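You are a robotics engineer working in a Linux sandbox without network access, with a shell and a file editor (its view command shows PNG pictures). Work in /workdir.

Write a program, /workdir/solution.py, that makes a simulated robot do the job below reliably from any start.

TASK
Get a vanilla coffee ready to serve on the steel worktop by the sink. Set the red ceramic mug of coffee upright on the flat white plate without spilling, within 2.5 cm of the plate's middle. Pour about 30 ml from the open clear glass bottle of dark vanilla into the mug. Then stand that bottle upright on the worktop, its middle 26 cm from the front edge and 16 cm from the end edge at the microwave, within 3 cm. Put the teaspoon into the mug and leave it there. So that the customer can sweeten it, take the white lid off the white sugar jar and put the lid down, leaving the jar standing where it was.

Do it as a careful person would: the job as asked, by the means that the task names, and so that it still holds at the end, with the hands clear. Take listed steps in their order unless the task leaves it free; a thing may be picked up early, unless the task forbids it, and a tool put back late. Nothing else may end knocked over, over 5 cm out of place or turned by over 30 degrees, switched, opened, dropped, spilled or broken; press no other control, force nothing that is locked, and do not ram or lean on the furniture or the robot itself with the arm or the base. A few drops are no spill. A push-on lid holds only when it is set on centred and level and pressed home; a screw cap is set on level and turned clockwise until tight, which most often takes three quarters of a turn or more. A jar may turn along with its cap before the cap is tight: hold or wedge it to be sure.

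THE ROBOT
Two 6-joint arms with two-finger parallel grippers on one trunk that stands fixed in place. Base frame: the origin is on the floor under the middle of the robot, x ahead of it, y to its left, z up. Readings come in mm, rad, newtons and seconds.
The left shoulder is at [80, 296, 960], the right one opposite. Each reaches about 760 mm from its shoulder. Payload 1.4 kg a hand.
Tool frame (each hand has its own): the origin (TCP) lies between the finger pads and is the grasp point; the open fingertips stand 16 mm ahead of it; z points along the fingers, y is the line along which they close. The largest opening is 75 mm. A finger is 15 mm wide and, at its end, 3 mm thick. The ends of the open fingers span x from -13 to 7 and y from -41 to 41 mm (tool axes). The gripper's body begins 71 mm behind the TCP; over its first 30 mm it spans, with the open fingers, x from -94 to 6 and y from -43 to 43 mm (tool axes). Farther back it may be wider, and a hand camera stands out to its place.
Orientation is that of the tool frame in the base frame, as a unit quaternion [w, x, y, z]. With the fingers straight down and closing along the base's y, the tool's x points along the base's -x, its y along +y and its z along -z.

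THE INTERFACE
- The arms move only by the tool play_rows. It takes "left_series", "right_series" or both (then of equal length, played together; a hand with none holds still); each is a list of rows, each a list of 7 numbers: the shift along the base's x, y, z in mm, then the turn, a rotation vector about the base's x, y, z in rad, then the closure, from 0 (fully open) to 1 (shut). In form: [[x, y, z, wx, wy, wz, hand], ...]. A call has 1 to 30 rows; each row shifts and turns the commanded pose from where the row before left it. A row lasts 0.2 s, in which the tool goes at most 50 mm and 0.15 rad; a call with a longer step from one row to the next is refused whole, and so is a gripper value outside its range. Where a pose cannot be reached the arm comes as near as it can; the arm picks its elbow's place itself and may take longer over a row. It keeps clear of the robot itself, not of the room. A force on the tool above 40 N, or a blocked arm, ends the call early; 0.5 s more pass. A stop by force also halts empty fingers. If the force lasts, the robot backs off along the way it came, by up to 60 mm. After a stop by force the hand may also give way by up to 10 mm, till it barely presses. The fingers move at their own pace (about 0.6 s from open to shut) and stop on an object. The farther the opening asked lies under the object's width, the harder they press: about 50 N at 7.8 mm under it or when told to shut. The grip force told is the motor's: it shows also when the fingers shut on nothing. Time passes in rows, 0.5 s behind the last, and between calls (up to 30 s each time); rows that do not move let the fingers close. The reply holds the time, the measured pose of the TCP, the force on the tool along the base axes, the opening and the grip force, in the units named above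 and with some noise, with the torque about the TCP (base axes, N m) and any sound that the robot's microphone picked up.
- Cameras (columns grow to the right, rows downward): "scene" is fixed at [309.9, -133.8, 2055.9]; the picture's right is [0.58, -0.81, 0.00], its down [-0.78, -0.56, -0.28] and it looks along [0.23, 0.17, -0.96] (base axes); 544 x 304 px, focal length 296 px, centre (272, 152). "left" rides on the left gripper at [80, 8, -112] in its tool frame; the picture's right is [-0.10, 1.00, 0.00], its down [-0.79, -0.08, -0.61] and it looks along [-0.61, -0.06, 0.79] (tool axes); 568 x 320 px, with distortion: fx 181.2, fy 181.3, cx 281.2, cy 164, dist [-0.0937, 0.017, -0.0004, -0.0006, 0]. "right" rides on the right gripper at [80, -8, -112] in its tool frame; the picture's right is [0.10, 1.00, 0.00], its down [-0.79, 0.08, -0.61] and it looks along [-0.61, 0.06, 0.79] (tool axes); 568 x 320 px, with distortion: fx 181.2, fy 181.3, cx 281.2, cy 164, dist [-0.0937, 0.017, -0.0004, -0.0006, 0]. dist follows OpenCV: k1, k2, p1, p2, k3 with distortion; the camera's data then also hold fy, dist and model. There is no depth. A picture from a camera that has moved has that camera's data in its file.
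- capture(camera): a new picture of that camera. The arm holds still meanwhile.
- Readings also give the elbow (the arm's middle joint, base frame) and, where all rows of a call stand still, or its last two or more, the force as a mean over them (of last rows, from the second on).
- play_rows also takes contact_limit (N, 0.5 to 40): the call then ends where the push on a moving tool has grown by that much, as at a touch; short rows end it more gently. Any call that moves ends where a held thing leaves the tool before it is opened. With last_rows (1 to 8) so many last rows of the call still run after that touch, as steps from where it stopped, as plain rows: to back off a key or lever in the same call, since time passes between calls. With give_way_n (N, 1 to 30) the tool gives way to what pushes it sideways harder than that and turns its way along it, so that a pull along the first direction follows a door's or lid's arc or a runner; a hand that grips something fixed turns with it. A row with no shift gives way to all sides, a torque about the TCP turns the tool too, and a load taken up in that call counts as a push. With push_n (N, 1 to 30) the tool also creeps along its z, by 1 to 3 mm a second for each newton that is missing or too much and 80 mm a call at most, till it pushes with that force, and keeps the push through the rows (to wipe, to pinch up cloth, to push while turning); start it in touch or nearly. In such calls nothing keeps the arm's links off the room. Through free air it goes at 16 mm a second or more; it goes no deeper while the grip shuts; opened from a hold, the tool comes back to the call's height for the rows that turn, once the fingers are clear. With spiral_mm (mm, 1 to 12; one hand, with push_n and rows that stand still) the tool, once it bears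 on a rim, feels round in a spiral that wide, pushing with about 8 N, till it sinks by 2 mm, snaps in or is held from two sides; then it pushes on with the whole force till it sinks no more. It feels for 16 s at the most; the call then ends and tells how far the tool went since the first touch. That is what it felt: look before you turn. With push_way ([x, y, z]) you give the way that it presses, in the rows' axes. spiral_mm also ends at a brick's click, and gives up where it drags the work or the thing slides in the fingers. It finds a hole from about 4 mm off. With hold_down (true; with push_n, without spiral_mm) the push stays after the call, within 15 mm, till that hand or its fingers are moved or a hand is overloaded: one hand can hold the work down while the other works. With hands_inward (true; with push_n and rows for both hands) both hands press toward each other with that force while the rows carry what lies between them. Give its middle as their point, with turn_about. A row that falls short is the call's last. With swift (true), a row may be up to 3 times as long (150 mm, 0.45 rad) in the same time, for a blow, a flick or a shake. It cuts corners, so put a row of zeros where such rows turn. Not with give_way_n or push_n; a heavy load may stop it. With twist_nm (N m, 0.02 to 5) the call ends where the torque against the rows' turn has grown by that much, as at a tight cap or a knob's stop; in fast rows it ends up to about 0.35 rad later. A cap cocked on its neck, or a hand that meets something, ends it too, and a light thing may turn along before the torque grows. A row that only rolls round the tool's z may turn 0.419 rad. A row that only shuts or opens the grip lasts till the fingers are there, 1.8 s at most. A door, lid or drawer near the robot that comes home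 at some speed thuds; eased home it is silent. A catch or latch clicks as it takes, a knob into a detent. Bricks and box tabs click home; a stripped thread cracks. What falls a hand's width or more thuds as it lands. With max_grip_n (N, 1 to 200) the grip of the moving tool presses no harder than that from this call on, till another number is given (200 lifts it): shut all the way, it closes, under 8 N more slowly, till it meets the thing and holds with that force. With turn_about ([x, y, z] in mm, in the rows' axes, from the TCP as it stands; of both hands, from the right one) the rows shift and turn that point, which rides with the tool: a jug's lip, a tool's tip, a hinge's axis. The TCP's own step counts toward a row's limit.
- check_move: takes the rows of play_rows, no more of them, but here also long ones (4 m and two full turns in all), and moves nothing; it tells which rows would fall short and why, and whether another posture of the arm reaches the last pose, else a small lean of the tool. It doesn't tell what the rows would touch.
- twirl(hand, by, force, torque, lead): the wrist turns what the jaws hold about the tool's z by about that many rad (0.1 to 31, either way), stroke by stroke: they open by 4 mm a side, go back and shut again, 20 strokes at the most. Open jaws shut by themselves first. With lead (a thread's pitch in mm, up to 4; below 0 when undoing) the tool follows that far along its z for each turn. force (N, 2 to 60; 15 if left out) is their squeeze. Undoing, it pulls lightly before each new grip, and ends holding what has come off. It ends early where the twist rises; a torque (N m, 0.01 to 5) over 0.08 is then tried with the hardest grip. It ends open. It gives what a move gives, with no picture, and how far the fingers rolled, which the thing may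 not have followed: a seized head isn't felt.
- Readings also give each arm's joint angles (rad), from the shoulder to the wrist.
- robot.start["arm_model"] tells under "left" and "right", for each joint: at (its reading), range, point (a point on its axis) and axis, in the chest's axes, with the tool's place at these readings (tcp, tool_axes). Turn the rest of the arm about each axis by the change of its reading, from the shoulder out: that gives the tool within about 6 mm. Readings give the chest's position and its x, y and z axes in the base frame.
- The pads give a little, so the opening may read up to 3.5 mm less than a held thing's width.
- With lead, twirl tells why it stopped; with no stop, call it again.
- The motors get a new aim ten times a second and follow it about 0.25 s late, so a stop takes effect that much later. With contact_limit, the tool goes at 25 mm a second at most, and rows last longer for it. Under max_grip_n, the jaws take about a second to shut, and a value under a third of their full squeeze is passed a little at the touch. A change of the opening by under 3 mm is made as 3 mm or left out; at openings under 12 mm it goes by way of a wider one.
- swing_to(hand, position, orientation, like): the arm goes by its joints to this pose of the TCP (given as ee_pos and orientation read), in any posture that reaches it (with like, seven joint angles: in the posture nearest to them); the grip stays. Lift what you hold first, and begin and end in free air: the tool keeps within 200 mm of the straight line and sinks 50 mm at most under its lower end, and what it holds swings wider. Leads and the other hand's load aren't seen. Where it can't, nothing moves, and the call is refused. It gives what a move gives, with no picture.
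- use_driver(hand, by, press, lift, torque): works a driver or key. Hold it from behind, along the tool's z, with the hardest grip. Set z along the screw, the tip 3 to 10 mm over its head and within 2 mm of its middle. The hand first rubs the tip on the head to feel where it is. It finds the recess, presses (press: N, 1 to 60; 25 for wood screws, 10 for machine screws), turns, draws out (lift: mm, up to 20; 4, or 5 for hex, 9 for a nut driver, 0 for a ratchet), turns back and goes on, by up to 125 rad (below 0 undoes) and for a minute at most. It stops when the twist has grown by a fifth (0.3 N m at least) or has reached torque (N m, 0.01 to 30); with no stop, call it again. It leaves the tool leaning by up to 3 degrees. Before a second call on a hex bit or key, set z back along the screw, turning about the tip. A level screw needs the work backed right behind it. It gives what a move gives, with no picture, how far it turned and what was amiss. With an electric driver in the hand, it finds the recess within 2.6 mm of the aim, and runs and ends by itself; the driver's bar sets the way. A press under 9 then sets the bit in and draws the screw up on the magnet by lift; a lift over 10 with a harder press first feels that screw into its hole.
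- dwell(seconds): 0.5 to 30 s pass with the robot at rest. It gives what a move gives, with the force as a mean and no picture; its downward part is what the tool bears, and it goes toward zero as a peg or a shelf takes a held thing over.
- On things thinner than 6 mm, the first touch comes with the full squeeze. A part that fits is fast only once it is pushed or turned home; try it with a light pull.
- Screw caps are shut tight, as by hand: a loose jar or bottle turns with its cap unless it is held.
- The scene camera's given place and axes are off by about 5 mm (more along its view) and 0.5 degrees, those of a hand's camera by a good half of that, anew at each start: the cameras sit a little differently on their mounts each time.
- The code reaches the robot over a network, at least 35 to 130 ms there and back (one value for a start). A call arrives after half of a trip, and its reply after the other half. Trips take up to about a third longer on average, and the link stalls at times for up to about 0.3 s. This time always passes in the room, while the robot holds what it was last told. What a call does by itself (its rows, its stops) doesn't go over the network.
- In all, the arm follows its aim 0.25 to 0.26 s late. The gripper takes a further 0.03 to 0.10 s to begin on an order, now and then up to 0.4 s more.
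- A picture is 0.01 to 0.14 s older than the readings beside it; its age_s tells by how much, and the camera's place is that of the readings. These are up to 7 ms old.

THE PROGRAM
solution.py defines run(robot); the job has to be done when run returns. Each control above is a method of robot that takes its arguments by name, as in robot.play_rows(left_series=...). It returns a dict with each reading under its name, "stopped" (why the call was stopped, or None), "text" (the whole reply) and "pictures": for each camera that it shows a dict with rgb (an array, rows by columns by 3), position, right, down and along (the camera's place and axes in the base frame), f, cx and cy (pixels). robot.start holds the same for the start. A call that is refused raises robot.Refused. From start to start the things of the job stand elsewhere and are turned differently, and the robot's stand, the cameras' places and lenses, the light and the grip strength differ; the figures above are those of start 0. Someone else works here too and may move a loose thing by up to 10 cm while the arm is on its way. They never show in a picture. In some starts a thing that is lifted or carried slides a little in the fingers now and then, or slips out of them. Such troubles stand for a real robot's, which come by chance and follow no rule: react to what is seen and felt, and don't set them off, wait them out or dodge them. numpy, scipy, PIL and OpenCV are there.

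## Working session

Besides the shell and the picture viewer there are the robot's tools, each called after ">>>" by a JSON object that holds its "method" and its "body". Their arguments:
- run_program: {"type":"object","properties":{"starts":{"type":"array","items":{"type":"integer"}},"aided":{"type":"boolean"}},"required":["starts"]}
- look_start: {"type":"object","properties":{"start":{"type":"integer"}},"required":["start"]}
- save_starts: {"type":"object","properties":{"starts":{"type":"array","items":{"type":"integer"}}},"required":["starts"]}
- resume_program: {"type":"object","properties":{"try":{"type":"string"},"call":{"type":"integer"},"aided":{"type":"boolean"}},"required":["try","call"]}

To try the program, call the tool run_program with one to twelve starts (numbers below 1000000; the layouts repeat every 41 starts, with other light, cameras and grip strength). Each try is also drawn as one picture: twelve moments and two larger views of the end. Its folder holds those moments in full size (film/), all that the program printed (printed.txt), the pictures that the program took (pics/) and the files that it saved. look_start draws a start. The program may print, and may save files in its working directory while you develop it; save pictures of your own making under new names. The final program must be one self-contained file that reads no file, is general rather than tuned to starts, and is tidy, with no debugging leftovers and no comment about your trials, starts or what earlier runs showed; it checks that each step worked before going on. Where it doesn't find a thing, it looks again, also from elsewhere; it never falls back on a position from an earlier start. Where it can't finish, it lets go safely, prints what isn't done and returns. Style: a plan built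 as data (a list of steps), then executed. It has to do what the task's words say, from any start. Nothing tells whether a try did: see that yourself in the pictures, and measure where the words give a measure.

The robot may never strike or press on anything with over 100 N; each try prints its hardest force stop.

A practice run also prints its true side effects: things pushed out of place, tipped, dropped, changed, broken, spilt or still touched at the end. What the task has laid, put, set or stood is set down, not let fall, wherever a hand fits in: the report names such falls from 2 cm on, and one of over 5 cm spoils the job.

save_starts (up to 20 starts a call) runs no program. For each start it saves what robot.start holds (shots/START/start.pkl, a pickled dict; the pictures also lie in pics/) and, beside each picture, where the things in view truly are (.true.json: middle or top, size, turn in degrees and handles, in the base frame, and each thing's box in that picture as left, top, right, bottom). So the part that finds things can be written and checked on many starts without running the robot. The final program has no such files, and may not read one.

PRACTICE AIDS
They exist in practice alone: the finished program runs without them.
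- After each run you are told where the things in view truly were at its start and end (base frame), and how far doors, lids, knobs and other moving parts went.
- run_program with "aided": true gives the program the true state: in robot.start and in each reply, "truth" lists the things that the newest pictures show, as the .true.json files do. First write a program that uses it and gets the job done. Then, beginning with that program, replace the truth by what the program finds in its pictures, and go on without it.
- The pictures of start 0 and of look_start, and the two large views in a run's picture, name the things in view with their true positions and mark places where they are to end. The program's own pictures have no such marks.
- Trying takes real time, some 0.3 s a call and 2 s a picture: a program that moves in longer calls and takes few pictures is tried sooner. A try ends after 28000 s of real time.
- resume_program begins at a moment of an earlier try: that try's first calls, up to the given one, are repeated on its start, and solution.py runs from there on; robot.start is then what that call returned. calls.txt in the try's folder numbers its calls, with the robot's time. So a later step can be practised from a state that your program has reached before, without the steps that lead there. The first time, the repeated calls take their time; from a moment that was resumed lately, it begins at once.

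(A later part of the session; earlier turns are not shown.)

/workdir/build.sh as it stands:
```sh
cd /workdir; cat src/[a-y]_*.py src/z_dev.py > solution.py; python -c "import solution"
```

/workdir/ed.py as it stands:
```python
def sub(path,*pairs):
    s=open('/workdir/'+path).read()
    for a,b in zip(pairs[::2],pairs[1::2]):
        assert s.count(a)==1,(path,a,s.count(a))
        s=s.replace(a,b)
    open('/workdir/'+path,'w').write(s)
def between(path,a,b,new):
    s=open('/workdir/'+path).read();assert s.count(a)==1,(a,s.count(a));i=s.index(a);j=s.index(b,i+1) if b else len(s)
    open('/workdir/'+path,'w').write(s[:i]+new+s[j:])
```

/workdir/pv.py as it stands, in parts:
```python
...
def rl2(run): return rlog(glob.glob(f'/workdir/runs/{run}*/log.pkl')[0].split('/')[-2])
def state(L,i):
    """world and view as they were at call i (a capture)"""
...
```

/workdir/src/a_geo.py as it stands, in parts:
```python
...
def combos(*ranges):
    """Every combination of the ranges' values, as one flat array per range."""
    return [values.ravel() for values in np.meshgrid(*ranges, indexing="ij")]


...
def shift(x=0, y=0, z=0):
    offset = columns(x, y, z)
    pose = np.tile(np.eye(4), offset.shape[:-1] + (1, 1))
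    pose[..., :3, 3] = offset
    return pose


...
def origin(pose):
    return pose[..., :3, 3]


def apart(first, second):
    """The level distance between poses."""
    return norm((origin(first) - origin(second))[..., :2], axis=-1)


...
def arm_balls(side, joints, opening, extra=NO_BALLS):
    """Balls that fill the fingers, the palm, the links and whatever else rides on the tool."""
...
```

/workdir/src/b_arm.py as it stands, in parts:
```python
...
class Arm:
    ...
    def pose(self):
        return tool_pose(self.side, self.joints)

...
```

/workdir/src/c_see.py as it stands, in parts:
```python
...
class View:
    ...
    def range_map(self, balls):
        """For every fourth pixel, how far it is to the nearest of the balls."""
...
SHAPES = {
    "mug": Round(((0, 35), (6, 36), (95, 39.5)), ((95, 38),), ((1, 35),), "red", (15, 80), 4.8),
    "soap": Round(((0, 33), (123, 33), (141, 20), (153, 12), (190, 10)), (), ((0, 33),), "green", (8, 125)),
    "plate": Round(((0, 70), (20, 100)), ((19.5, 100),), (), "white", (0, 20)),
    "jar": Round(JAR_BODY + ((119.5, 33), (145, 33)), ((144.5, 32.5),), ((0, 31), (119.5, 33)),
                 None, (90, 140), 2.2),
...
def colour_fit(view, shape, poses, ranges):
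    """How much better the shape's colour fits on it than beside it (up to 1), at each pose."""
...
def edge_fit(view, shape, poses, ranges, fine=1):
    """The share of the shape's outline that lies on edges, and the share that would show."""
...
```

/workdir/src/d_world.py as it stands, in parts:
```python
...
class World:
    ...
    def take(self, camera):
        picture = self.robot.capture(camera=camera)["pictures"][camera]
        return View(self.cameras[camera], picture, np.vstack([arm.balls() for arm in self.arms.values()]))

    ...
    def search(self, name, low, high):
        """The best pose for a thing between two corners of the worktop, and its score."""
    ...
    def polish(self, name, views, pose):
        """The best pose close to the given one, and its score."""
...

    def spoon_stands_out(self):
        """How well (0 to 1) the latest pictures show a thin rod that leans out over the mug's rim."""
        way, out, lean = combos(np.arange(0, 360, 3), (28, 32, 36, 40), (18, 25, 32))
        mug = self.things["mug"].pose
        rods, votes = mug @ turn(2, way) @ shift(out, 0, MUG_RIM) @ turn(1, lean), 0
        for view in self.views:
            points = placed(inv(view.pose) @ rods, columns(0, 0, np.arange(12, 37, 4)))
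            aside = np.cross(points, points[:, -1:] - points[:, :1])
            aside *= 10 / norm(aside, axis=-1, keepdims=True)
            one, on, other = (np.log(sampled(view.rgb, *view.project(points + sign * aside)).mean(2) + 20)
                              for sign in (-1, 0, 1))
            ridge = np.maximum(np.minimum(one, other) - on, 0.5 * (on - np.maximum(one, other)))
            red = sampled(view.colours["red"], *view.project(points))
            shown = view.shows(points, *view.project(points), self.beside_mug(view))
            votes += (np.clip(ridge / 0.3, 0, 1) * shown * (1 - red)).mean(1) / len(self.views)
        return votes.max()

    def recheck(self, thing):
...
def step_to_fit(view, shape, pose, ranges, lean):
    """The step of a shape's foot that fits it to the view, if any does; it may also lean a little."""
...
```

```bash
cd /workdir && python - <<'E'
from ed import *
sub('src/d_world.py',
'''    def spoon_stands_out(self):
        """How well (0 to 1) the latest pictures show a thin rod that leans out over the mug's rim."""''',
'''    def rods(self):
        """How well (0 to 1) the latest pictures show thin rods that lean out over the mug's rim."""''',
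'''        mug = self.things["mug"].pose
        rods, votes = mug @''','''        mug = shift(*origin(self.things["mug"].pose))
        rods, votes = mug @''',
'        return votes.max()\n','        return votes\n')
E
bash build.sh; cat > t16.py <<'E'
from pv import *
for run in sys.argv[1:]:
  L=rl2(run);R=[]
  for i,e in enumerate(L[:-2]):
    if [x[1].get('camera') for x in L[i:i+3]]==['scene','left','right'] and 'review' in e[3]['stack'] and e[3]['poured']>5:
      w=state(L,i+2)[0]
      if 'mug' not in w.things: continue
      sp=w.things.pop('spoon',None);ins=bool(sp and not sp.upright)
      if sum(r[1] for r in R)>=2: break
      w.views=[]
      for k in (i,i+1,i+2): w.robot.o=L[k][2];w.views.append(w.take(L[k][1]['camera']))
      R.append((i,ins,w.rods()))
  bare=[r for r in R if not r[1]]
  if not bare: continue
  print(run,' '.join('%s%.2f/%.2f'%('IN' if ins else '',v.max(),(v-bare[min(1,len(bare)-1)][2]).max()) for i,ins,v in R))
E
python t16.py 018_start83 018_start85 018_start90 019_start132 019_start112 019_start124 019_start86 019_start111 019_start109 019_start92
```

```text
018_start83 0.33/0.19 0.43/0.00 0.43/0.13 IN0.50/0.29 IN0.47/0.27
018_start85 0.17/0.13 0.15/0.00 IN0.64/0.64 IN0.56/0.55
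018_start90 0.34/0.33 0.06/0.00 0.08/0.03 IN0.72/0.69 IN0.45/0.42
019_start132 0.21/0.20 0.18/0.00 0.17/0.09 IN0.70/0.56 IN0.52/0.36
019_start112 0.14/0.07 0.18/0.00 IN0.63/0.61 IN0.24/0.24
019_start124 0.27/0.23 0.26/0.00 0.27/0.09 IN0.39/0.32 0.35/0.31 0.33/0.29 0.32/0.21 0.33/0.22 0.32/0.21 0.28/0.10 0.20/0.12 0.44/0.37 0.34/0.31
019_start86 0.25/0.19 0.18/0.00 0.16/0.05 0.16/0.05 IN0.81/0.80 IN0.49/0.48
019_start111 0.21/0.15 0.18/0.00 0.18/0.08 0.17/0.08 IN0.68/0.65 IN0.55/0.53
019_start109 0.13/0.10 0.12/0.00 IN0.59/0.55 IN0.53/0.52
019_start92 0.16/0.08 0.15/0.00 IN0.57/0.53 IN0.63/0.59
```

```bash
cd /workdir && cat > t26.py <<'E'
"""slide of the held bottle, seen by the holding hand"""
from pv import *
def slide(view,shape,pose,ranges):
    drops=np.arange(-10,45,1.0)
    x,y,z=combos((-6,-3,0,3,6),(-6,-3,0,3,6),drops)
    poses=pose@shift(x,y,-z)
    fit,shown=edge_fit(view,shape,poses,ranges,2)
    sc=fit/np.maximum(shown,.6)+.3*colour_fit(view,shape,poses,ranges)
    k=sc.argmax();prof=sc.reshape(25,-1).max(0)
    return z[k],x[k],y[k],sc[k],prof[np.abs(drops-z[k])>6].max(),shown[k]
for run in sys.argv[1:]:
    L=rl2(run);n=0
    for i,(nm,kw,o,t) in enumerate(L):
        if nm=='capture' and kw['camera']!='scene' and t['arms'][kw['camera']]['held']=='bottle' and 'pour' in t['stack']:
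            w,v=state(L,i);a=w.arms[kw['camera']];r=v.range_map(arm_balls(a.side,a.joints,a.opening))
            print(run,i,origin(a.grasp.tool).round(),np.round(slide(v,SHAPES['bottle'],a.held_pose,r),2),np.round(step_to_fit(v,SHAPES['bottle'],a.held_pose,r,.7),1));n+=1
            if n==2: break
E
python t26.py 018_start83 018_start85 018_start90 019_start132 019_start112 019_start124 019_start86 019_start111 019_start109 019_start116 019_start92 2>&1 | cut -c1-140
cat > t27.py <<'E'
"""lid: on or off"""
from pv import *
for run in sys.argv[1:]:
    L=rl2(run);out=[]
    ix=[i for i,e in enumerate(L[:-2]) if [x[1].get('camera') for x in L[i:i+3]]==['scene','left','right'] and 'review' in e[3]['stack']]
    for i in (ix[0],ix[-1]):
      w=state(L,i+2)[0];w.views=[]
      for k in (i,i+1,i+2): w.robot.o=L[k][2];w.views.append(w.take(L[k][1]['camera']))
      j=w.things.pop('jar',None) or w.things.pop('open jar');lid=w.things.pop('lid',None)
      s=[w.polish(n,w.views,j.pose)[1] for n in('jar','open jar')];w.things[j.name]=j
      p,sc=w.search('lid',w.corner+(0,-850),w.corner+(610,0))
      out.append('%s %.2f %.2f lid %.2f %s'%(j.name,*s,sc,'' if lid is None else round(apart(p,lid.pose))))
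    print(run,out)
E
python t27.py 018_start85 018_start90 018_start91 019_start132 019_start112 019_start124 019_start86 019_start111 019_start109 019_start92
```

```text
018_start90 104 [ 0.  0. 75.] [16.  -3.   3.   0.5  0.4  0.8] [-1.1  0.4  1.2]
018_start90 107 [ 0.  0. 75.] [16.  -3.   0.   0.5  0.4  0.9] [-0.7 -1.7 -1.3]
019_start132 78 [ 0.  0. 89.] [19.  -3.   3.   0.5  0.5  0.7] [-6.1  3.2 -4.6]
Traceback (most recent call last):
  File "/workdir/t26.py", line 16, in <module>
    print(run,i,origin(a.grasp.tool).round(),np.round(slide(v,SHAPES['bottle'],a.held_pose,r),2),np.round(step_to_fit(v,SHAPES['bottle'],a.h
                                                                                                 ~~~~~~~~^^^^^^^^^^^^^^^^^^^^^^^^^^^^^^^^^^^
TypeError: unsupported operand type(s) for *: 'NoneType' and 'float'
018_start85 ['jar 0.52 0.42 lid 0.35 ', 'open jar 0.41 0.49 lid 0.65 0']
018_start90 ['jar 0.55 0.46 lid 0.32 ', 'open jar 0.39 0.54 lid 0.29 76']
018_start91 ['jar 0.50 0.38 lid 0.30 ', 'open jar 0.35 0.44 lid 0.80 2']
019_start132 ['jar 0.49 0.37 lid 0.33 ', 'open jar 0.31 0.42 lid 0.84 2']
019_start112 ['jar 0.55 0.41 lid 0.34 ', 'open jar 0.36 0.57 lid 0.31 358']
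019_start124 ['jar 0.55 0.45 lid 0.34 ', 'open jar 0.35 0.57 lid 0.53 2']
019_start86 ['jar 0.51 0.42 lid 0.36 ', 'open jar 0.40 0.57 lid 0.36 627']
019_start111 ['jar 0.60 0.45 lid 0.33 ', 'open jar 0.38 0.56 lid 0.63 0']
019_start109 ['jar 0.55 0.38 lid 0.30 ', 'open jar 0.32 0.44 lid 0.30 66']
019_start92 ['jar 0.58 0.44 lid 0.35 ', 'open jar 0.33 0.57 lid 0.35 184']
```

```bash
cd /workdir && wc -l src/*.py && cat src/a_geo.py src/b_arm.py
```

```text
  189 src/a_geo.py
  173 src/b_arm.py
  377 src/c_see.py
  304 src/d_world.py
  452 src/e_plan.py
  387 src/f_job.py
   48 src/z_dev.py
 1930 total
"""Gets a vanilla coffee ready to serve: mug on the plate, vanilla, spoon, sugar jar opened.

Lengths are in mm and angles in degrees. A pose is a 4 x 4 matrix in the base frame, and
most functions take whole arrays of poses. A ball is a row (x, y, z, radius).
"""
from collections import Counter, namedtuple
from dataclasses import dataclass, replace
from functools import cache, partial
from itertools import accumulate, product

import cv2
import numpy as np
from numpy.linalg import inv, norm
from scipy import ndimage
from scipy.sparse import csr_array
from scipy.sparse.csgraph import dijkstra
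from scipy.spatial.distance import cdist
from scipy.spatial.transform import Rotation


class Trouble(Exception):
    """Something did not go as planned; the step may be tried again."""


# ---------------------------------------------------------------- geometry

def sin(angle):
    return np.sin(np.radians(angle))


def cos(angle):
    return np.cos(np.radians(angle))


def bearing(x, y):
    return np.degrees(np.arctan2(y, x))


def wrap(angle):
    return (angle + 180) % 360 - 180


def columns(*values):
    return np.stack(np.broadcast_arrays(*values), -1).astype(float)


def combos(*ranges):
    """Every combination of the ranges' values, as one flat array per range."""
    return [values.ravel() for values in np.meshgrid(*ranges, indexing="ij")]


def turn(axis, angle):
    """Poses that turn about x, y or z (axis 0, 1 or 2)."""
    pose = np.tile(np.eye(4), np.shape(angle) + (1, 1))
    i, j = (axis + 1) % 3, (axis + 2) % 3
    pose[..., i, i] = pose[..., j, j] = cos(angle)
    pose[..., j, i] = sin(angle)
    pose[..., i, j] = -sin(angle)
    return pose


def shift(x=0, y=0, z=0):
    offset = columns(x, y, z)
    pose = np.tile(np.eye(4), offset.shape[:-1] + (1, 1))
    pose[..., :3, 3] = offset
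    return pose


def twist(vector):
    """The pose that turns by a rotation vector."""
    pose = np.eye(4)
    pose[:3, :3] = Rotation.from_rotvec(np.array(vector, float), degrees=True).as_matrix()
    return pose


def rotation_between(first, second):
    """The rotation vectors, about the base's axes, that lead from first to second."""
    change = second[..., :3, :3] @ first[..., :3, :3].swapaxes(-1, -2)
    return Rotation.from_matrix(change).as_rotvec(degrees=True)


def origin(pose):
    return pose[..., :3, 3]


def apart(first, second):
    """The level distance between poses."""
    return norm((origin(first) - origin(second))[..., :2], axis=-1)


def heading(tool):
    """Which way a hand with level jaws faces."""
    return bearing(tool[..., 1, 1], -tool[..., 0, 1])


def placed(pose, points):
    """Points or balls that are given in a pose's frame, in the base frame."""
    moved = points[..., :3] @ pose[..., :3, :3].swapaxes(-1, -2) + pose[..., None, :3, 3]
    rest = np.broadcast_to(points[..., 3:], moved.shape[:-1] + (points.shape[-1] - 3,))
    return np.concatenate([moved, rest], -1)


def straight(first, second, count=9):
    """Poses evenly along the straight way from one pose to another."""
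    spin, step = rotation_between(first, second), origin(second) - origin(first)
    shares = np.linspace(0, 1, count)
    poses = np.array([twist(share * spin) @ first for share in shares])
    poses[:, :3, 3] = origin(first) + shares[:, None] * step
    return poses


def aimed(yaw, pitch, roll=0):
    """Tool orientations: pitch 0 is level, 90 is down; at roll 0 the camera hangs below."""
    return turn(2, yaw) @ turn(1, pitch) @ turn(0, roll) @ turn(1, 90)


# ---------------------------------------------------------------- the arms' build

SIDES = {"left": 1, "right": -1}
LOWEST = np.array([-147.8, -88.0, 2.0, -88.0, -88.0, -118.0])
HIGHEST = np.array([147.8, 118.0, 175.0, 88.0, 88.0, 118.0])
LINKS = (shift(), shift(20), shift(z=264) @ turn(1, -90), shift(245, 0, 60), shift(74), shift())
FLANGE = turn(1, 90) @ shift(44, 0, 166.3)
JOINT_AXES = (2, 1, 1, 1, 2, 0)
WIDEST = 75.0
NO_BALLS = np.zeros((0, 4))


def arm_base(side):
    return np.array([60.0, 300.0 * SIDES[side], 960.0])


def joint_frames(side, joints):
    """The poses of the six joints and of the tool."""
    frames = [shift(*arm_base(side))]
    for index, (link, axis) in enumerate(zip(LINKS, JOINT_AXES)):
        frames.append(frames[-1] @ link @ turn(axis, joints[..., index]))
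    return frames[1:] + [frames[-1] @ FLANGE]


def tool_pose(side, joints):
    return joint_frames(side, joints)[-1]


def solve_joints(side, pose, offsets=0):
    """The joints for tool poses, and how far they lie inside their limits (below 0: no way)."""
    wrist = pose @ inv(FLANGE)
    x, y, z = np.moveaxis(origin(wrist) - arm_base(side), -1, 0)
    swing = bearing(x, y)
    rest = turn(2, -swing) @ wrist
    pitch = bearing(rest[..., 0, 0], -rest[..., 2, 0])
    yaw = np.degrees(np.arcsin(np.clip(rest[..., 1, 0], -1, 1)))
    roll = bearing(rest[..., 1, 1], -rest[..., 1, 2])
    out, up = np.hypot(x, y) - 20 - 74 * cos(pitch), z + 74 * sin(pitch)
    upper, fore, span = 264, np.hypot(245, 60), np.hypot(out, up)
    bend = np.clip((upper ** 2 + span ** 2 - fore ** 2) / (2 * upper * span), -1, 1)
    shoulder = bearing(up, out) - np.degrees(np.arccos(bend))
    slope = bearing(out - upper * sin(shoulder), upper * cos(shoulder) - up) + bearing(245, 60)
    joints = columns(swing, shoulder, slope - shoulder + 90, pitch - slope, yaw, roll)
    room = np.minimum(joints - offsets - LOWEST, HIGHEST - joints + offsets).min(-1)
    return joints, np.minimum(room, upper + fore - span)


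def finger_balls(opening):
    outline = [(5, 14, 3), (-4, 14, 3), (4, 0, 6), (-17, 0, 6), (2, -18, 10), (-15, -18, 10),
               (-33, -18, 10), (-1, -36, 16), (-25, -36, 16), (-48, -36, 16), (-70, -50, 14),
               (-89, -57, 14), (-5, -57, 24), (-38, -57, 24), (-10, -82, 30), (-48, -82, 30)]
    return np.array([(x, sign * (opening + thick) / 2, z, thick / 2 + 1)
                     for sign in (-1, 1) for x, z, thick in outline])


def palm_balls(side):
    """The gripper's body, motor and camera, in the tool frame."""
    plate = [(x, y, -80, 13) for x in (-84, -57, -30, -4) for y in (-33, 0, 33)]
    motor = [(-44, 0, -110, 30), (-44, 0, -140, 32), (-44, 0, -166, 36), (-85, 0, -95, 15)]
    camera = [(86, 8 * SIDES[side], -124, 16), (50, 0, -126, 8), (20, 0, -126, 8)]
    return np.array(plate + motor + camera, float)


def arm_balls(side, joints, opening, extra=NO_BALLS):
    """Balls that fill the fingers, the palm, the links and whatever else rides on the tool."""
    frames = joint_frames(side, joints)
    upper = np.array([(0, 0, z, 40.0) for z in (90, 150, 210, 264)])
    fore = np.array([(x, 0, 55, 38.0) for x in (0, 50, 100, 150, 200, 245)])
    return np.concatenate([
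        placed(frames[6], np.vstack([finger_balls(opening), palm_balls(side)])),
        placed(frames[1], upper), placed(frames[2], fore),
        placed(frames[3], np.array([(30, 0, 10, 38.0), (70, 0, 45, 38.0), (70, 0, 85, 40.0)])),
        placed(frames[6], extra)], -2)


# ---------------------------------------------------------------- moving an arm

STIFFNESS = np.radians([80, 80, 80, 10, 10, 10]) * 1000    # N mm per degree at each joint
FRICTION = np.array([0.2, 0.72, 0.43, 0.32, 0.25, 0.2])    # by so much a moving joint lags
STRIDE, SWEEP = 42.0, 7.0                                  # the longest shift and turn of a row


class Arm:
    """One arm. Its joints are soft, stick and read a little wrong; its moves allow for that."""

    def __init__(self, robot, side, readings):
        self.robot, self.side, self.readings = robot, side, readings
        self.offsets = np.zeros(6)      # the constant part of true joints minus read joints
        self.trim = np.zeros(6)         # by how much the joints come to rest off their aim
        self.command = self.read        # the joints last commanded
        self.lead = np.zeros(6)         # the part of that command which overcomes friction
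        self.target = self.joints       # the true joints last wanted
        self.gap = self.opening         # the opening wanted by the end of the next move
        self.last_gap = self.gap
        self.grasp = None               # set for as long as the fingers are around a thing
        self.held = None                # that thing's name, once they are shut on it
        self.pull = 0.0                 # the upward force on it, in N
        self.mount = inv(tool_pose(side, self.read)) @ camera_pose(readings["pictures"][side])

    @property
    def read(self):
        angles, sign = np.degrees(self.readings[self.side + "_joint angles"]), SIDES[self.side]
        return np.array([-sign * angles[0], angles[1], angles[3], angles[4],
                         sign * (angles[5] - 90), -sign * angles[6]])

    @property
    def opening(self):
        return self.readings[self.side + "_opening"]

    @property
    def joints(self):
        return self.read + self.misreading(self.read)

    @property
    def pose(self):
        return tool_pose(self.side, self.joints)

    @property
    def wanted(self):
        return tool_pose(self.side, self.target)

    @property
    def held_pose(self):
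        return self.pose @ inv(self.grasp.tool)

    @property
    def load(self):
        return load_balls(self.held, self.grasp.tool) if self.held else NO_BALLS

    def balls(self):
        return arm_balls(self.side, self.joints, self.opening, self.load)

    def feels_thing(self):
        """Whether the shut fingers stand as far apart as the grasp wants."""
        return self.gap == 0 and self.grasp.width[0] < self.opening < self.grasp.width[1]

    def misreading(self, joints):
        """True joints minus read joints: the offsets, and the shoulder's bend under the arm's weight."""
        lever = apart(tool_pose(self.side, joints) @ shift(-44, 0, -110), shift(*arm_base(self.side)))
        return self.offsets + columns(0, 0.0029 * (lever - 320), 0, 0, 0, 0)

    def give(self, joints):
        """By how much the joints have to be overdriven for the pull."""
        if not self.pull:
            return 0
        *frames, tool = joint_frames(self.side, joints)
        middle = origin(tool @ inv(self.grasp.tool) @ shift(z=self.grasp.tool[2, 3]))
        return self.pull * columns(*(np.cross(frame[..., :3, axis], middle - origin(frame))[..., 2]
                                     for frame, axis in zip(frames, JOINT_AXES))) / STIFFNESS

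    def play(self, commands):
        """Plays one row to each of the joint commands."""
        poses = tool_pose(self.side, np.vstack([self.command, commands]))
        gaps = np.where(np.arange(len(commands))[::-1] < 3, self.gap, self.last_gap)
        rows = np.column_stack([np.diff(origin(poses), axis=0),
                                np.radians(rotation_between(poses[:-1], poses[1:])),
                                np.clip(1 - gaps / WIDEST, 0, 1)])
        reply = self.robot.play_rows(**{self.side + "_series": rows.tolist()})
        self.readings.update(reply)
        self.command, self.last_gap = commands[-1], self.gap
        if reply["stopped"]:
            self.command, self.lead, self.target = self.read, np.zeros(6), self.joints
            raise Trouble(f"the {self.side} arm was stopped: {reply['stopped']}")

    def follow(self, joints, pace=1.0):
        """Moves smoothly through true joints."""
        joints = np.clip(np.atleast_2d(joints), LOWEST + self.offsets, HIGHEST + self.offsets)
        aims = np.vstack([self.command - self.lead,
                          joints - self.misreading(joints) + self.trim + self.give(joints)])
        aims = resampled(aims, np.arange(len(aims)), np.arange(0, len(joints) + 0.01, 0.1))
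        leads = list(accumulate(np.diff(aims, axis=0), initial=self.lead,
                                func=lambda lead, step: np.clip(lead + 5 * step, -FRICTION, FRICTION)))
        commands = np.clip(aims + leads, LOWEST, HIGHEST)
        self.target, self.lead = joints[-1], leads[-1]
        clock = np.append(0, np.cumsum(np.maximum(effort(self.side, commands), effort(self.side, aims) / pace)))
        calls = int(np.ceil(clock[-1] / 26))
        span = clock[-1] / calls
        rows = np.arange(np.ceil(span) + 2)
        ticks = np.cumsum(np.minimum(np.minimum(rows + 1, rows[::-1] + 1), 3))
        for call in range(calls):
            self.play(resampled(commands, clock, span * (call + ticks / ticks[-1])))

    def slide(self, poses, pace):
        """Moves through tool poses, or as near to them as the arm gets."""
        joints, room = solve_joints(self.side, poses, self.offsets)
        if room.min() < -12:
            raise Trouble(f"the {self.side} arm cannot reach")
        self.follow(joints, pace)

    def shift_to(self, pose, pace):
        self.slide(straight(self.wanted, pose, 6), pace)

    def settle(self, within):
        """Makes up for what the joints still trail; the hand must be free to move."""
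        for _ in range(3):
            miss = norm(origin(self.wanted) - origin(self.pose))
            if miss > 45:
                raise Trouble(f"the {self.side} hand is held back")
            near = max(miss, norm(rotation_between(self.wanted, self.pose))) < within
            self.trim = np.clip(self.trim + (0.5 if near else 0.9) * (self.target - self.joints), -4, 4)
            if near:
                return
            self.follow(self.target, 0.5)

    def bear(self, pull):
        """Changes the pull on the held thing without moving it."""
        self.pull = pull
        self.follow(self.target, 0.4)

    def touch_down(self, pose):
        """Lowers the hand to a pose, and farther for as long as it meets nothing."""
        self.shift_to(pose, 0.2)
        self.pull = 0.0
        for depth in (10, 20, 30):
            self.shift_to(shift(z=-depth) @ pose, 0.25)
            if self.pose[2, 3] > self.wanted[2, 3] + 6:
                return
        raise Trouble(f"the {self.side} hand found nothing under it")

    def relax(self):
        """Stops pressing on whatever the hand touches."""
        self.pull, self.trim = 0.0, np.zeros(6)
        self.follow(self.joints, 0.5)

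    def grip(self, gap):
        self.gap = gap
        self.play(np.array([self.command] * 2))


def effort(side, joints):
    """How many rows at full speed each step from one set of joints to the next takes."""
    poses = tool_pose(side, joints)
    return np.max([norm(np.diff(origin(poses), axis=0), axis=1) / STRIDE,
                   norm(rotation_between(poses[:-1], poses[1:]), axis=1) / SWEEP,
                   np.abs(np.diff(joints, axis=0)).max(1) / (1.5 * SWEEP)], axis=0) + 1e-6


def resampled(values, clock, times):
    return np.column_stack([np.interp(times, clock, column) for column in values.T])


def camera_pose(picture):
    pose = shift(*picture["position"])
    left, _, right = np.linalg.svd(columns(picture["right"], picture["down"], picture["along"]))
    pose[:3, :3] = left @ right
    return pose
```

```bash
cd /workdir && cat src/c_see.py
```

```text
# ---------------------------------------------------------------- pictures

TOP = 910.0     # the worktop's height


class Camera:
    """A camera and its errors: its turn and shift on the mount, then its arm's joint offsets."""

    def __init__(self, name, arm=None):
        self.name, self.arm = name, arm
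        self.spread = np.array([0.2] * 3 + [2] * 3 + [0.6, 0.7, 0.9, 2, 2.5, 3] if arm else
                               [0.4] * 3 + [4, 4, 8])
        self.errors = np.zeros(len(self.spread))

    def correct(self, change):
        self.errors = self.errors + change
        if self.arm:
            self.arm.offsets = self.errors[6:]

    def locate(self, told):
        """The true pose for a told one, and how each error turns it and shifts it."""
        frames = []
        if self.arm:
            read = solve_joints(self.name, told @ inv(self.arm.mount))[0]
            frames = joint_frames(self.name, read + self.arm.misreading(read))
            told = frames[-1] @ self.arm.mount
        pose = told @ shift(*self.errors[3:6]) @ twist(self.errors[:3])
        axes = [frame[:3, axis] for frame, axis in zip(frames, JOINT_AXES)]
        swings = [np.radians(np.cross(axis, origin(pose) - origin(frame)))
                  for axis, frame in zip(axes, frames)]
        return (pose, np.column_stack([pose[:3, :3], np.zeros((3, 3))] + axes),
                np.column_stack([np.zeros((3, 3)), pose[:3, :3]] + swings))


class View:
    """One picture with its camera's pose, its edges and its colours."""

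    def __init__(self, camera, picture, screens):
        self.camera, self.told = camera, camera_pose(picture)
        self.focal = np.array([picture["f"], picture.get("fy", picture["f"])])
        self.centre = np.array([picture["cx"], picture["cy"]])
        self.lens = np.array(picture.get("dist", np.zeros(5)), float)
        self.rgb = picture["rgb"].astype(np.float32)
        self.height, self.width = self.rgb.shape[:2]
        self.locate()
        self.rays = self.pixel_rays(4)
        self.screened = self.range_map(screens)
        self.edges, self.colours = edge_map(self.rgb), colour_maps(self.rgb)
        self.segments = self.lines()
        self.shadows = {}       # thing: its range map

    def locate(self):
        self.pose, self.turns, self.shifts = self.camera.locate(self.told)

    def pixel_rays(self, step):
        rows, across = np.mgrid[:self.height:step, :self.width:step] + (step - 1) / 2
        matrix = np.column_stack([np.vstack([np.diag(self.focal), (0, 0)]), (*self.centre, 1)])
        flat = cv2.undistortPointsIter(columns(across, rows).reshape(-1, 1, 2), matrix, self.lens,
                                       None, None, (cv2.TERM_CRITERIA_COUNT, 30, 0))
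        rays = columns(*flat.reshape(*rows.shape, 2).transpose(2, 0, 1), 1)
        return rays / norm(rays, axis=-1, keepdims=True)

    def range_map(self, balls):
        """For every fourth pixel, how far it is to the nearest of the balls."""
        balls = placed(inv(self.pose), balls)
        balls = balls[norm(balls[:, :3], axis=1) > balls[:, 3] + 10]
        along = self.rays @ balls[:, :3].T
        hit = (along > 0) & ((balls[:, :3] ** 2).sum(1) - along ** 2 < (balls[:, 3] + 3) ** 2)
        ranges = np.where(hit, along, 1e4).min(-1, initial=1e4).astype(np.float32)
        return cv2.erode(cv2.morphologyEx(ranges, cv2.MORPH_OPEN, np.ones((5, 5))), np.ones((2, 2)))

    def project(self, points):
        """The pixel columns and rows of points that are given in the camera's frame."""
        depth = np.maximum(points[..., 2], 1)
        x, y = np.clip(points[..., 0] / depth, -4, 4), np.clip(points[..., 1] / depth, -4, 4)
        k1, k2, p1, p2, k3 = self.lens
        square = x * x + y * y
        gain = 1 + square * (k1 + square * (k2 + square * k3)) + 2 * (p1 * y + p2 * x)
        return (self.focal[0] * (x * gain + p2 * square) + self.centre[0],
                self.focal[1] * (y * gain + p1 * square) + self.centre[1])

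    def shows(self, points, across, rows, ranges):
        inside = (across > 2) & (across < self.width - 3) & (rows > 2) & (rows < self.height - 3)
        screen = ranges[np.clip(rows / 4, 0, ranges.shape[0] - 1).astype(int),
                        np.clip(across / 4, 0, ranges.shape[1] - 1).astype(int)]
        return inside & (points[..., 2] > 20) & (screen ** 2 > np.einsum("...i,...i", points, points))

    def lines(self):
        """The straight edges: their planes' normals, their middles' rays, their lengths in px."""
        focal = 1.1 * self.focal[0]
        half = np.array([self.width, self.height]) * (0.67 if self.lens.any() else 0.55)
        rows, across = np.mgrid[-half[1]:half[1], -half[0]:half[0]]
        grey = sampled(cv2.GaussianBlur(self.rgb.mean(2), (0, 0), 0.5),
                       *self.project(columns(across, rows, focal)))
        light = np.log(grey + 25)
        detail = np.tanh(4 * (light - cv2.GaussianBlur(light, (0, 0), 6)))
        found = cv2.createLineSegmentDetector().detect((128 + 126 * detail).astype(np.uint8))[0]
        ends = (np.zeros((0, 2, 2)) if found is None else found.reshape(-1, 2, 2)) - half
        lengths = norm(ends[:, 0] - ends[:, 1], axis=1)
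        rays = columns(ends[..., 0], ends[..., 1], focal)
        middles = rays.mean(1) / norm(rays.mean(1), axis=1, keepdims=True)
        normals = np.cross(rays[:, 0], rays[:, 1])
        keep = (lengths > 12) & self.shows(5000 * middles, *self.project(5000 * middles), self.screened)
        return normals[keep] / norm(normals[keep], axis=1, keepdims=True), middles[keep], lengths[keep]

    def squareness(self, slack):
        """The turn by which the straight edges miss the base's axes, and how firmly they tell it."""
        normals, middles, lengths = self.segments
        normals = normals @ self.pose[:3, :3].T
        sines = np.sqrt(np.maximum(1 - (middles @ self.pose[:3, :3].T) ** 2, 0.05))
        line, axis = np.arange(len(normals)), np.abs(normals / sines).argmin(1)
        miss = np.degrees(normals / sines)[line, axis]
        slope = np.cross(normals, np.eye(3)[axis]) / sines[line, axis, None]
        weight = (np.minimum(lengths, 120) / 19 / (1 + (miss / np.hypot(slack, 15 / lengths)) ** 2)) ** 2
        doubt = inv(slope.T @ (slope * weight[:, None]) + 1e-6 * np.eye(3))
        return doubt @ slope.T @ (weight * miss), inv(doubt + 0.25 ** 2 * np.eye(3))


def sampled(image, across, rows):
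    """The image's values at a two-dimensional array of places."""
    return cv2.remap(image, across.astype(np.float32), rows.astype(np.float32),
                     cv2.INTER_LINEAR, borderMode=cv2.BORDER_REPLICATE)


def edge_map(rgb):
    """Per pixel, the edge's strength times (cos, sin) of twice its normal's angle."""
    light = np.log(cv2.GaussianBlur(rgb, (0, 0), 0.6) + 20)
    dx, dy = (cv2.Scharr(light, cv2.CV_32F, *order) / 32 for order in ((1, 0), (0, 1)))
    doubled = np.dstack([(dx * dx - dy * dy).mean(2), (2 * dx * dy).mean(2)])
    strength = np.sqrt(norm(doubled, axis=2, keepdims=True)) + 1e-6
    sharp = doubled / (strength * (strength + 0.035))
    return 0.6 * sharp + 0.6 * cv2.GaussianBlur(sharp, (0, 0), 1.8)


def colour_maps(rgb):
    """Per pixel, how well (0 to 1) it fits each colour's name."""
    smooth = cv2.GaussianBlur(rgb, (0, 0), 0.7) + 8
    level = smooth.mean(2)
    plain = (level > 50) & (level < 235)
    cast = np.median((smooth / level[..., None])[plain], axis=0) if plain.any() else np.ones(3)
    red, green, blue = np.log(smooth / cast.astype(np.float32)).transpose(2, 0, 1)
    light = np.log(level) - cv2.blur(np.log(level), (61, 61))
    speck = np.maximum(*(cv2.morphologyEx(np.log(level), kind, np.ones((13, 13)))
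                         for kind in (cv2.MORPH_TOPHAT, cv2.MORPH_BLACKHAT)))

    def rising(value, low, high):
        return np.clip((value - low) / (high - low), 0, 1)

    tinted = rising(np.maximum(np.abs(red - green), np.abs(green - blue)), 0.12, 0.3)
    return {"red": rising(red - np.maximum(green, blue), 0.3, 0.7),
            "green": rising(green - np.maximum(red, blue), 0.15, 0.45),
            "beige": rising(green - blue, 0.04, 0.16) * (1 - rising(np.abs(red - green), 0.15, 0.3)),
            "white": rising(light, -0.3, 0.5) * (1 - tinted),
            "dark": rising(-light, 0.1, 0.8),
            "speck": cv2.GaussianBlur(rising(speck, 0.06, 0.25), (0, 0), 0.8)}


# ---------------------------------------------------------------- the things' shapes

@dataclass(frozen=True)
class Round:
    """A thing that is round about its z, with its foot at z = 0."""
    profile: tuple          # (height, radius) from the foot up
    rims: tuple             # (height, radius) of circles that show from above
    bands: tuple            # (height, radius) of circles that show on the near side
    colour: str
    coloured: tuple         # between these heights
    weight: float = 0.0     # N

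    @property
    def height(self):
        return self.profile[-1][0]

    @property
    def radius(self):
        return max(radius for _, radius in self.profile)

    def radius_at(self, height):
        return np.interp(height, *zip(*self.profile))

    def posts(self):
        """Upright cylinders that enclose it, as (x, y, top, radius)."""
        tops = (0.75 * self.height, self.height) if self.profile[-1][1] < 0.5 * self.radius else (self.height,)
        return columns(0, 0, tops, (self.radius, 0.7 * self.radius)[:len(tops)])

    def balls(self):
        """Balls that fill it."""
        size = min(self.radius, self.height / 2, 16)
        balls = []
        for height in np.linspace(size, self.height - size, int(np.ceil(self.height / size / 1.5))):
            radius = self.radius_at(height + size / 2)
            for ring in np.arange(max(radius - size, 0), -1e-6, -2.5 * size):
                angles = np.linspace(0, 360, int(ring / 3.5) + 1, endpoint=False)
                balls.append(columns(ring * cos(angles), ring * sin(angles), height, min(size, radius)))
        return np.vstack(balls)

    def outline(self, eye, fine):
        """Points and tangents of the edges seen from the eye, and which of them face it."""
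        toward, away, up = bearing(eye[:, :1], eye[:, 1:2]), norm(eye[:, :2], axis=1)[:, None], eye[:, 2:]
        parts = []
        count = int(self.height / 14 * fine) if self.height > 25 else 0
        heights = (np.arange(count) + 0.5) / max(count, 1) * self.height
        radii = self.radius_at(heights)
        slopes = (self.radius_at(heights + 2) - self.radius_at(heights - 2)) / 4
        graze = (radii + slopes * (up - heights)) / np.maximum(away, 1)
        for sign in (-1, 1):
            angle = toward + sign * np.degrees(np.arccos(np.clip(graze, -1, 1)))
            x, y = cos(angle), sin(angle)
            parts.append((columns(radii * x, radii * y, heights), columns(slopes * x, slopes * y, 1),
                          np.abs(graze) < 0.95))
        for height, radius in self.rims + self.bands:
            count = int(np.clip(radius / 2.5, 8, 28) * fine)
            rim = (height, radius) in self.rims
            angle = np.linspace(-180, 180, count, endpoint=False) if rim else np.linspace(-70, 70, count // 2)
            x, y = cos(toward + angle), sin(toward + angle)
            facing = (away * cos(angle) > 1.3 * radius) | (rim & (up > height))
            parts.append((columns(radius * x, radius * y, height), columns(-y, x, 0), facing))
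        return [np.concatenate(part, 1) for part in zip(*parts)]

    def patches(self, eye):
        """Points on its coloured surface, and points just beside it."""
        toward = bearing(eye[:, :1], eye[:, 1:2])
        if self.height < 25:
            heights, angles = combos([self.height], np.arange(0, 360, 45))
            on, off = 0.8 * self.radius, self.radius + 10
            beside = angles
        else:
            heights, angles = combos(np.linspace(*self.coloured, 3), [-40, -15, 15, 40])
            on, off = self.radius_at(heights), self.radius_at(heights) + 10
            beside = 90 * np.sign(angles)
        return (columns(on * cos(toward + angles), on * sin(toward + angles), heights),
                columns(off * cos(toward + beside), off * sin(toward + beside), heights))


class Spoon:
    """The teaspoon: its bowl's middle is over the origin and its handle runs along -x."""
    # Along, half width and height of its edge, from the bowl's tip to the handle's end.
    edge = np.array([(22, 0, 10), (19, 7, 10), (10, 12.5, 9.5), (-3, 14.7, 9), (-16, 12.5, 9.5),
                     (-26, 5, 11.5), (-35, 2.7, 13), (-50, 3, 10.5), (-70, 3.3, 7), (-90, 4.2, 4),
                     (-112, 5.5, 2), (-118, 2, 2)], float)
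    height, radius, colour, weight = 14, 15, "speck", 0.2

    def at(self, along):
        return np.array([np.interp(-along, -self.edge[:, 0], column) for column in self.edge.T]).T

    def posts(self):
        return np.array([(x, 0, 13, 8 if x < -20 else 15) for x in range(6, -118, -20)], float)

    def balls(self):
        along, width, height = self.at(np.array([12, 0, -12, *range(-28, -119, -11)])).T
        return columns(along, 0, np.maximum(height - 2, width * 0.8), np.maximum(width * 0.8, 4))

    def outline(self, eye, fine):
        along = np.concatenate([np.linspace(21, -23, 6 * fine), np.linspace(-34, -114, 7 * fine)])
        sides = np.array([(1, 1, 1), (1, -1, 1)])[:, None]
        points = (self.at(along) * sides).reshape(-1, 3)
        tangents = ((self.at(along + 1) - self.at(along - 1)) * sides).reshape(-1, 3)
        return points, tangents / norm(tangents, axis=1)[:, None], np.ones((len(eye), len(points)))

    def patches(self, eye):
        on = [(16, 0), (7, 10), (7, -10), (-10, 10), (-10, -10), (-3, 0),
              (-35, 0), (-55, 0), (-75, 0), (-90, 0), (-102, 0), (-113, 0)]
        off = [(40, 0), (55, 0), (-138, 0), (-153, 0), (22, 30), (22, -30), (-20, 28), (-20, -28),
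               (-60, 22), (-60, -22), (-105, 20), (-105, -20)]
        return (columns(along, across, self.at(along)[:, 2])
                for along, across in map(np.transpose, (on, off)))


JAR_BODY = ((0, 31), (5, 31.5), (42, 31.5), (57, 24.3), (85, 22.4), (118, 28.2))
SPOON_BOWL = Round(((0, 14), (7, 14)), (), (), "speck", (0, 7))
SHAPES = {
    "mug": Round(((0, 35), (6, 36), (95, 39.5)), ((95, 38),), ((1, 35),), "red", (15, 80), 4.8),
    "soap": Round(((0, 33), (123, 33), (141, 20), (153, 12), (190, 10)), (), ((0, 33),), "green", (8, 125)),
    "plate": Round(((0, 70), (20, 100)), ((19.5, 100),), (), "white", (0, 20)),
    "jar": Round(JAR_BODY + ((119.5, 33), (145, 33)), ((144.5, 32.5),), ((0, 31), (119.5, 33)),
                 None, (90, 140), 2.2),
    "bowl": Round(((0, 36), (8, 36), (33, 62.5), (50, 69.5), (66, 75.5)), ((66, 75.5),), ((0, 36),),
                  None, (35, 62)),
    "bottle": Round(((0, 23.5), (4, 24.5), (90, 24.5), (110, 22), (128, 15), (140, 11.5), (154, 11.5)),
                    ((154, 11),), ((1, 23.5), (18.5, 24.5), (70, 24.5)), "beige", (25, 64), 2.1),
    "spoon": Spoon(),
    "cap": Round(((0, 14.5), (16, 14.5)), ((16, 14.5),), ((0, 14.5),), "dark", (0, 16)),
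    "open jar": Round(JAR_BODY + ((135, 28.5),), ((135, 28),), ((0, 31),), None, (0, 0), 2.0),
    "lid": Round(((0, 33), (25.5, 33)), ((25, 32.5),), ((0, 33),), "white", (5, 22), 0.2),
}
MUG_RIM, MUG_FLOOR, PLATE_FLOOR, LID_SEAT = 95.0, 7.0, 9.0, 119.5      # heights
HANDLE_POSTS = np.array([(50, 0, 88, 11), (66, 0, 88, 11)], float)      # in the mug's frame
HANDLE_BALLS = np.array([(50, 0, 80, 9), (66, 0, 72, 9), (70, 0, 55, 9), (62, 0, 36, 9), (47, 0, 26, 9)], float)


def eye_in(local):
    """Where the camera is in a thing's frame, given that frame's poses in the camera's."""
    return -np.einsum("nij,ni->nj", local[:, :3, :3], origin(local))


def colour_fit(view, shape, poses, ranges):
    """How much better the shape's colour fits on it than beside it (up to 1), at each pose."""
    if not shape.colour:
        return np.zeros(len(poses))
    local = inv(view.pose) @ poses
    on, off = (placed(local, patch) for patch in shape.patches(eye_in(local)))
    colour, pixels = view.colours[shape.colour], view.project(on)
    contrast = sampled(colour, *pixels) - sampled(colour, *view.project(off))
    return (contrast * view.shows(on, *pixels, ranges)).mean(1)


def edge_fit(view, shape, poses, ranges, fine=1):
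    """The share of the shape's outline that lies on edges, and the share that would show."""
    local = inv(view.pose) @ poses
    points, tangents, facing = shape.outline(eye_in(local), fine)
    ahead, points = placed(local, points + tangents), placed(local, points)
    across, rows = view.project(points)
    dx, dy = np.subtract(view.project(ahead), (across, rows))
    edge = sampled(view.edges, across, rows)
    fit = (edge[..., 0] * (dy * dy - dx * dx) - edge[..., 1] * 2 * dx * dy) / (dx * dx + dy * dy + 1e-9)
    weight = facing * view.shows(points, across, rows, ranges) / np.maximum(facing.sum(1), 1)[:, None]
    return (weight * fit).sum(1), weight.sum(1)


def best_fit(score, spread, rounds=6, count=120):
    """The parameters that score best, sought by narrowing a cloud of trials around zero."""
    random = np.random.default_rng(0)
    middle, cloud = np.zeros(len(spread)), np.diag(np.square(spread, dtype=float))
    for _ in range(rounds):
        trials = random.multivariate_normal(middle, cloud, count)
        best = trials[np.argsort(-score(trials))[:count // 8]]
        cloud = 0.8 * (best - middle).T @ (best - middle) / len(best) + 0.03 * cloud
        middle = best.mean(0)
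    return middle


def worktop_edge(views, axis, places, span):
    """Where the plain worktop begins, going inward through the places along x or y (axis 0, 1)."""
    along, inward = np.meshgrid(np.linspace(*span, 80), places, indexing="ij")
    grid = columns(inward, along, TOP) if axis == 0 else columns(along, inward, TOP)
    votes = np.zeros(len(places))
    for view in views:
        points = placed(inv(view.pose), grid)
        pixels = view.project(points)
        light = np.log(sampled(view.rgb, *pixels).mean(2) + 15)
        step = np.tanh(ndimage.gaussian_filter1d(light, 1.5, axis=1, order=1) / 0.03)
        shown = view.shows(points, *pixels, view.screened)
        line = (step * shown).sum(0) / (shown.sum(0) + 15)
        beyond = np.roll(ndimage.maximum_filter1d(np.abs(line), 25), -20)
        votes += ndimage.gaussian_filter1d(np.maximum(np.maximum(line, -0.6 * line) - beyond, 0), 2)
    return places[votes.argmax()]


def mug_bore(depth):
    """The mug's inner radius at a depth under its rim."""
    return 35.7 - 0.035 * depth


def coffee_depths(view, mug):
    """How far under the rim the dark coffee meets the pale far wall, all along it; NaN if hidden."""
    eye = origin(inv(mug) @ view.pose)
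    depth, angle = np.meshgrid(np.arange(12, 75, 0.1), bearing(*-eye[:2]) + np.linspace(-60, 60, 61))
    wall = columns(mug_bore(depth) * cos(angle), mug_bore(depth) * sin(angle), MUG_RIM - depth)
    at_rim = wall + (eye - wall) * (depth / (eye[2] - wall[..., 2]))[..., None]
    points = placed(inv(view.pose) @ mug, wall)
    pixels = view.project(points)
    shown = (norm(at_rim[..., :2], axis=-1) < mug_bore(0) - 2) & view.shows(points, *pixels, view.screened)
    light = ndimage.gaussian_filter(sampled(view.rgb, *pixels).mean(2), (0.7, 3))
    mean = ndimage.uniform_filter1d(light, 40)
    above, below = np.roll(mean, 40, 1), np.roll(mean, -25, 1)
    edge = (light < 0.68 * above) & (below < 0.55 * above) & ndimage.minimum_filter1d(shown, 60) & (depth > 20)
    return np.where(edge.any(1), depth[0, edge.argmax(1)], np.nan)


def coffee_gain(before, after):
    """How many ml lie between two readings of the coffee's depths."""
    both = ~np.isnan(before + after)
    if both.sum() < 8:
        raise Trouble("the coffee's level does not show")
    return np.median((np.pi * mug_bore((before + after) / 2) ** 2 * (before - after))[both]) / 1000
```

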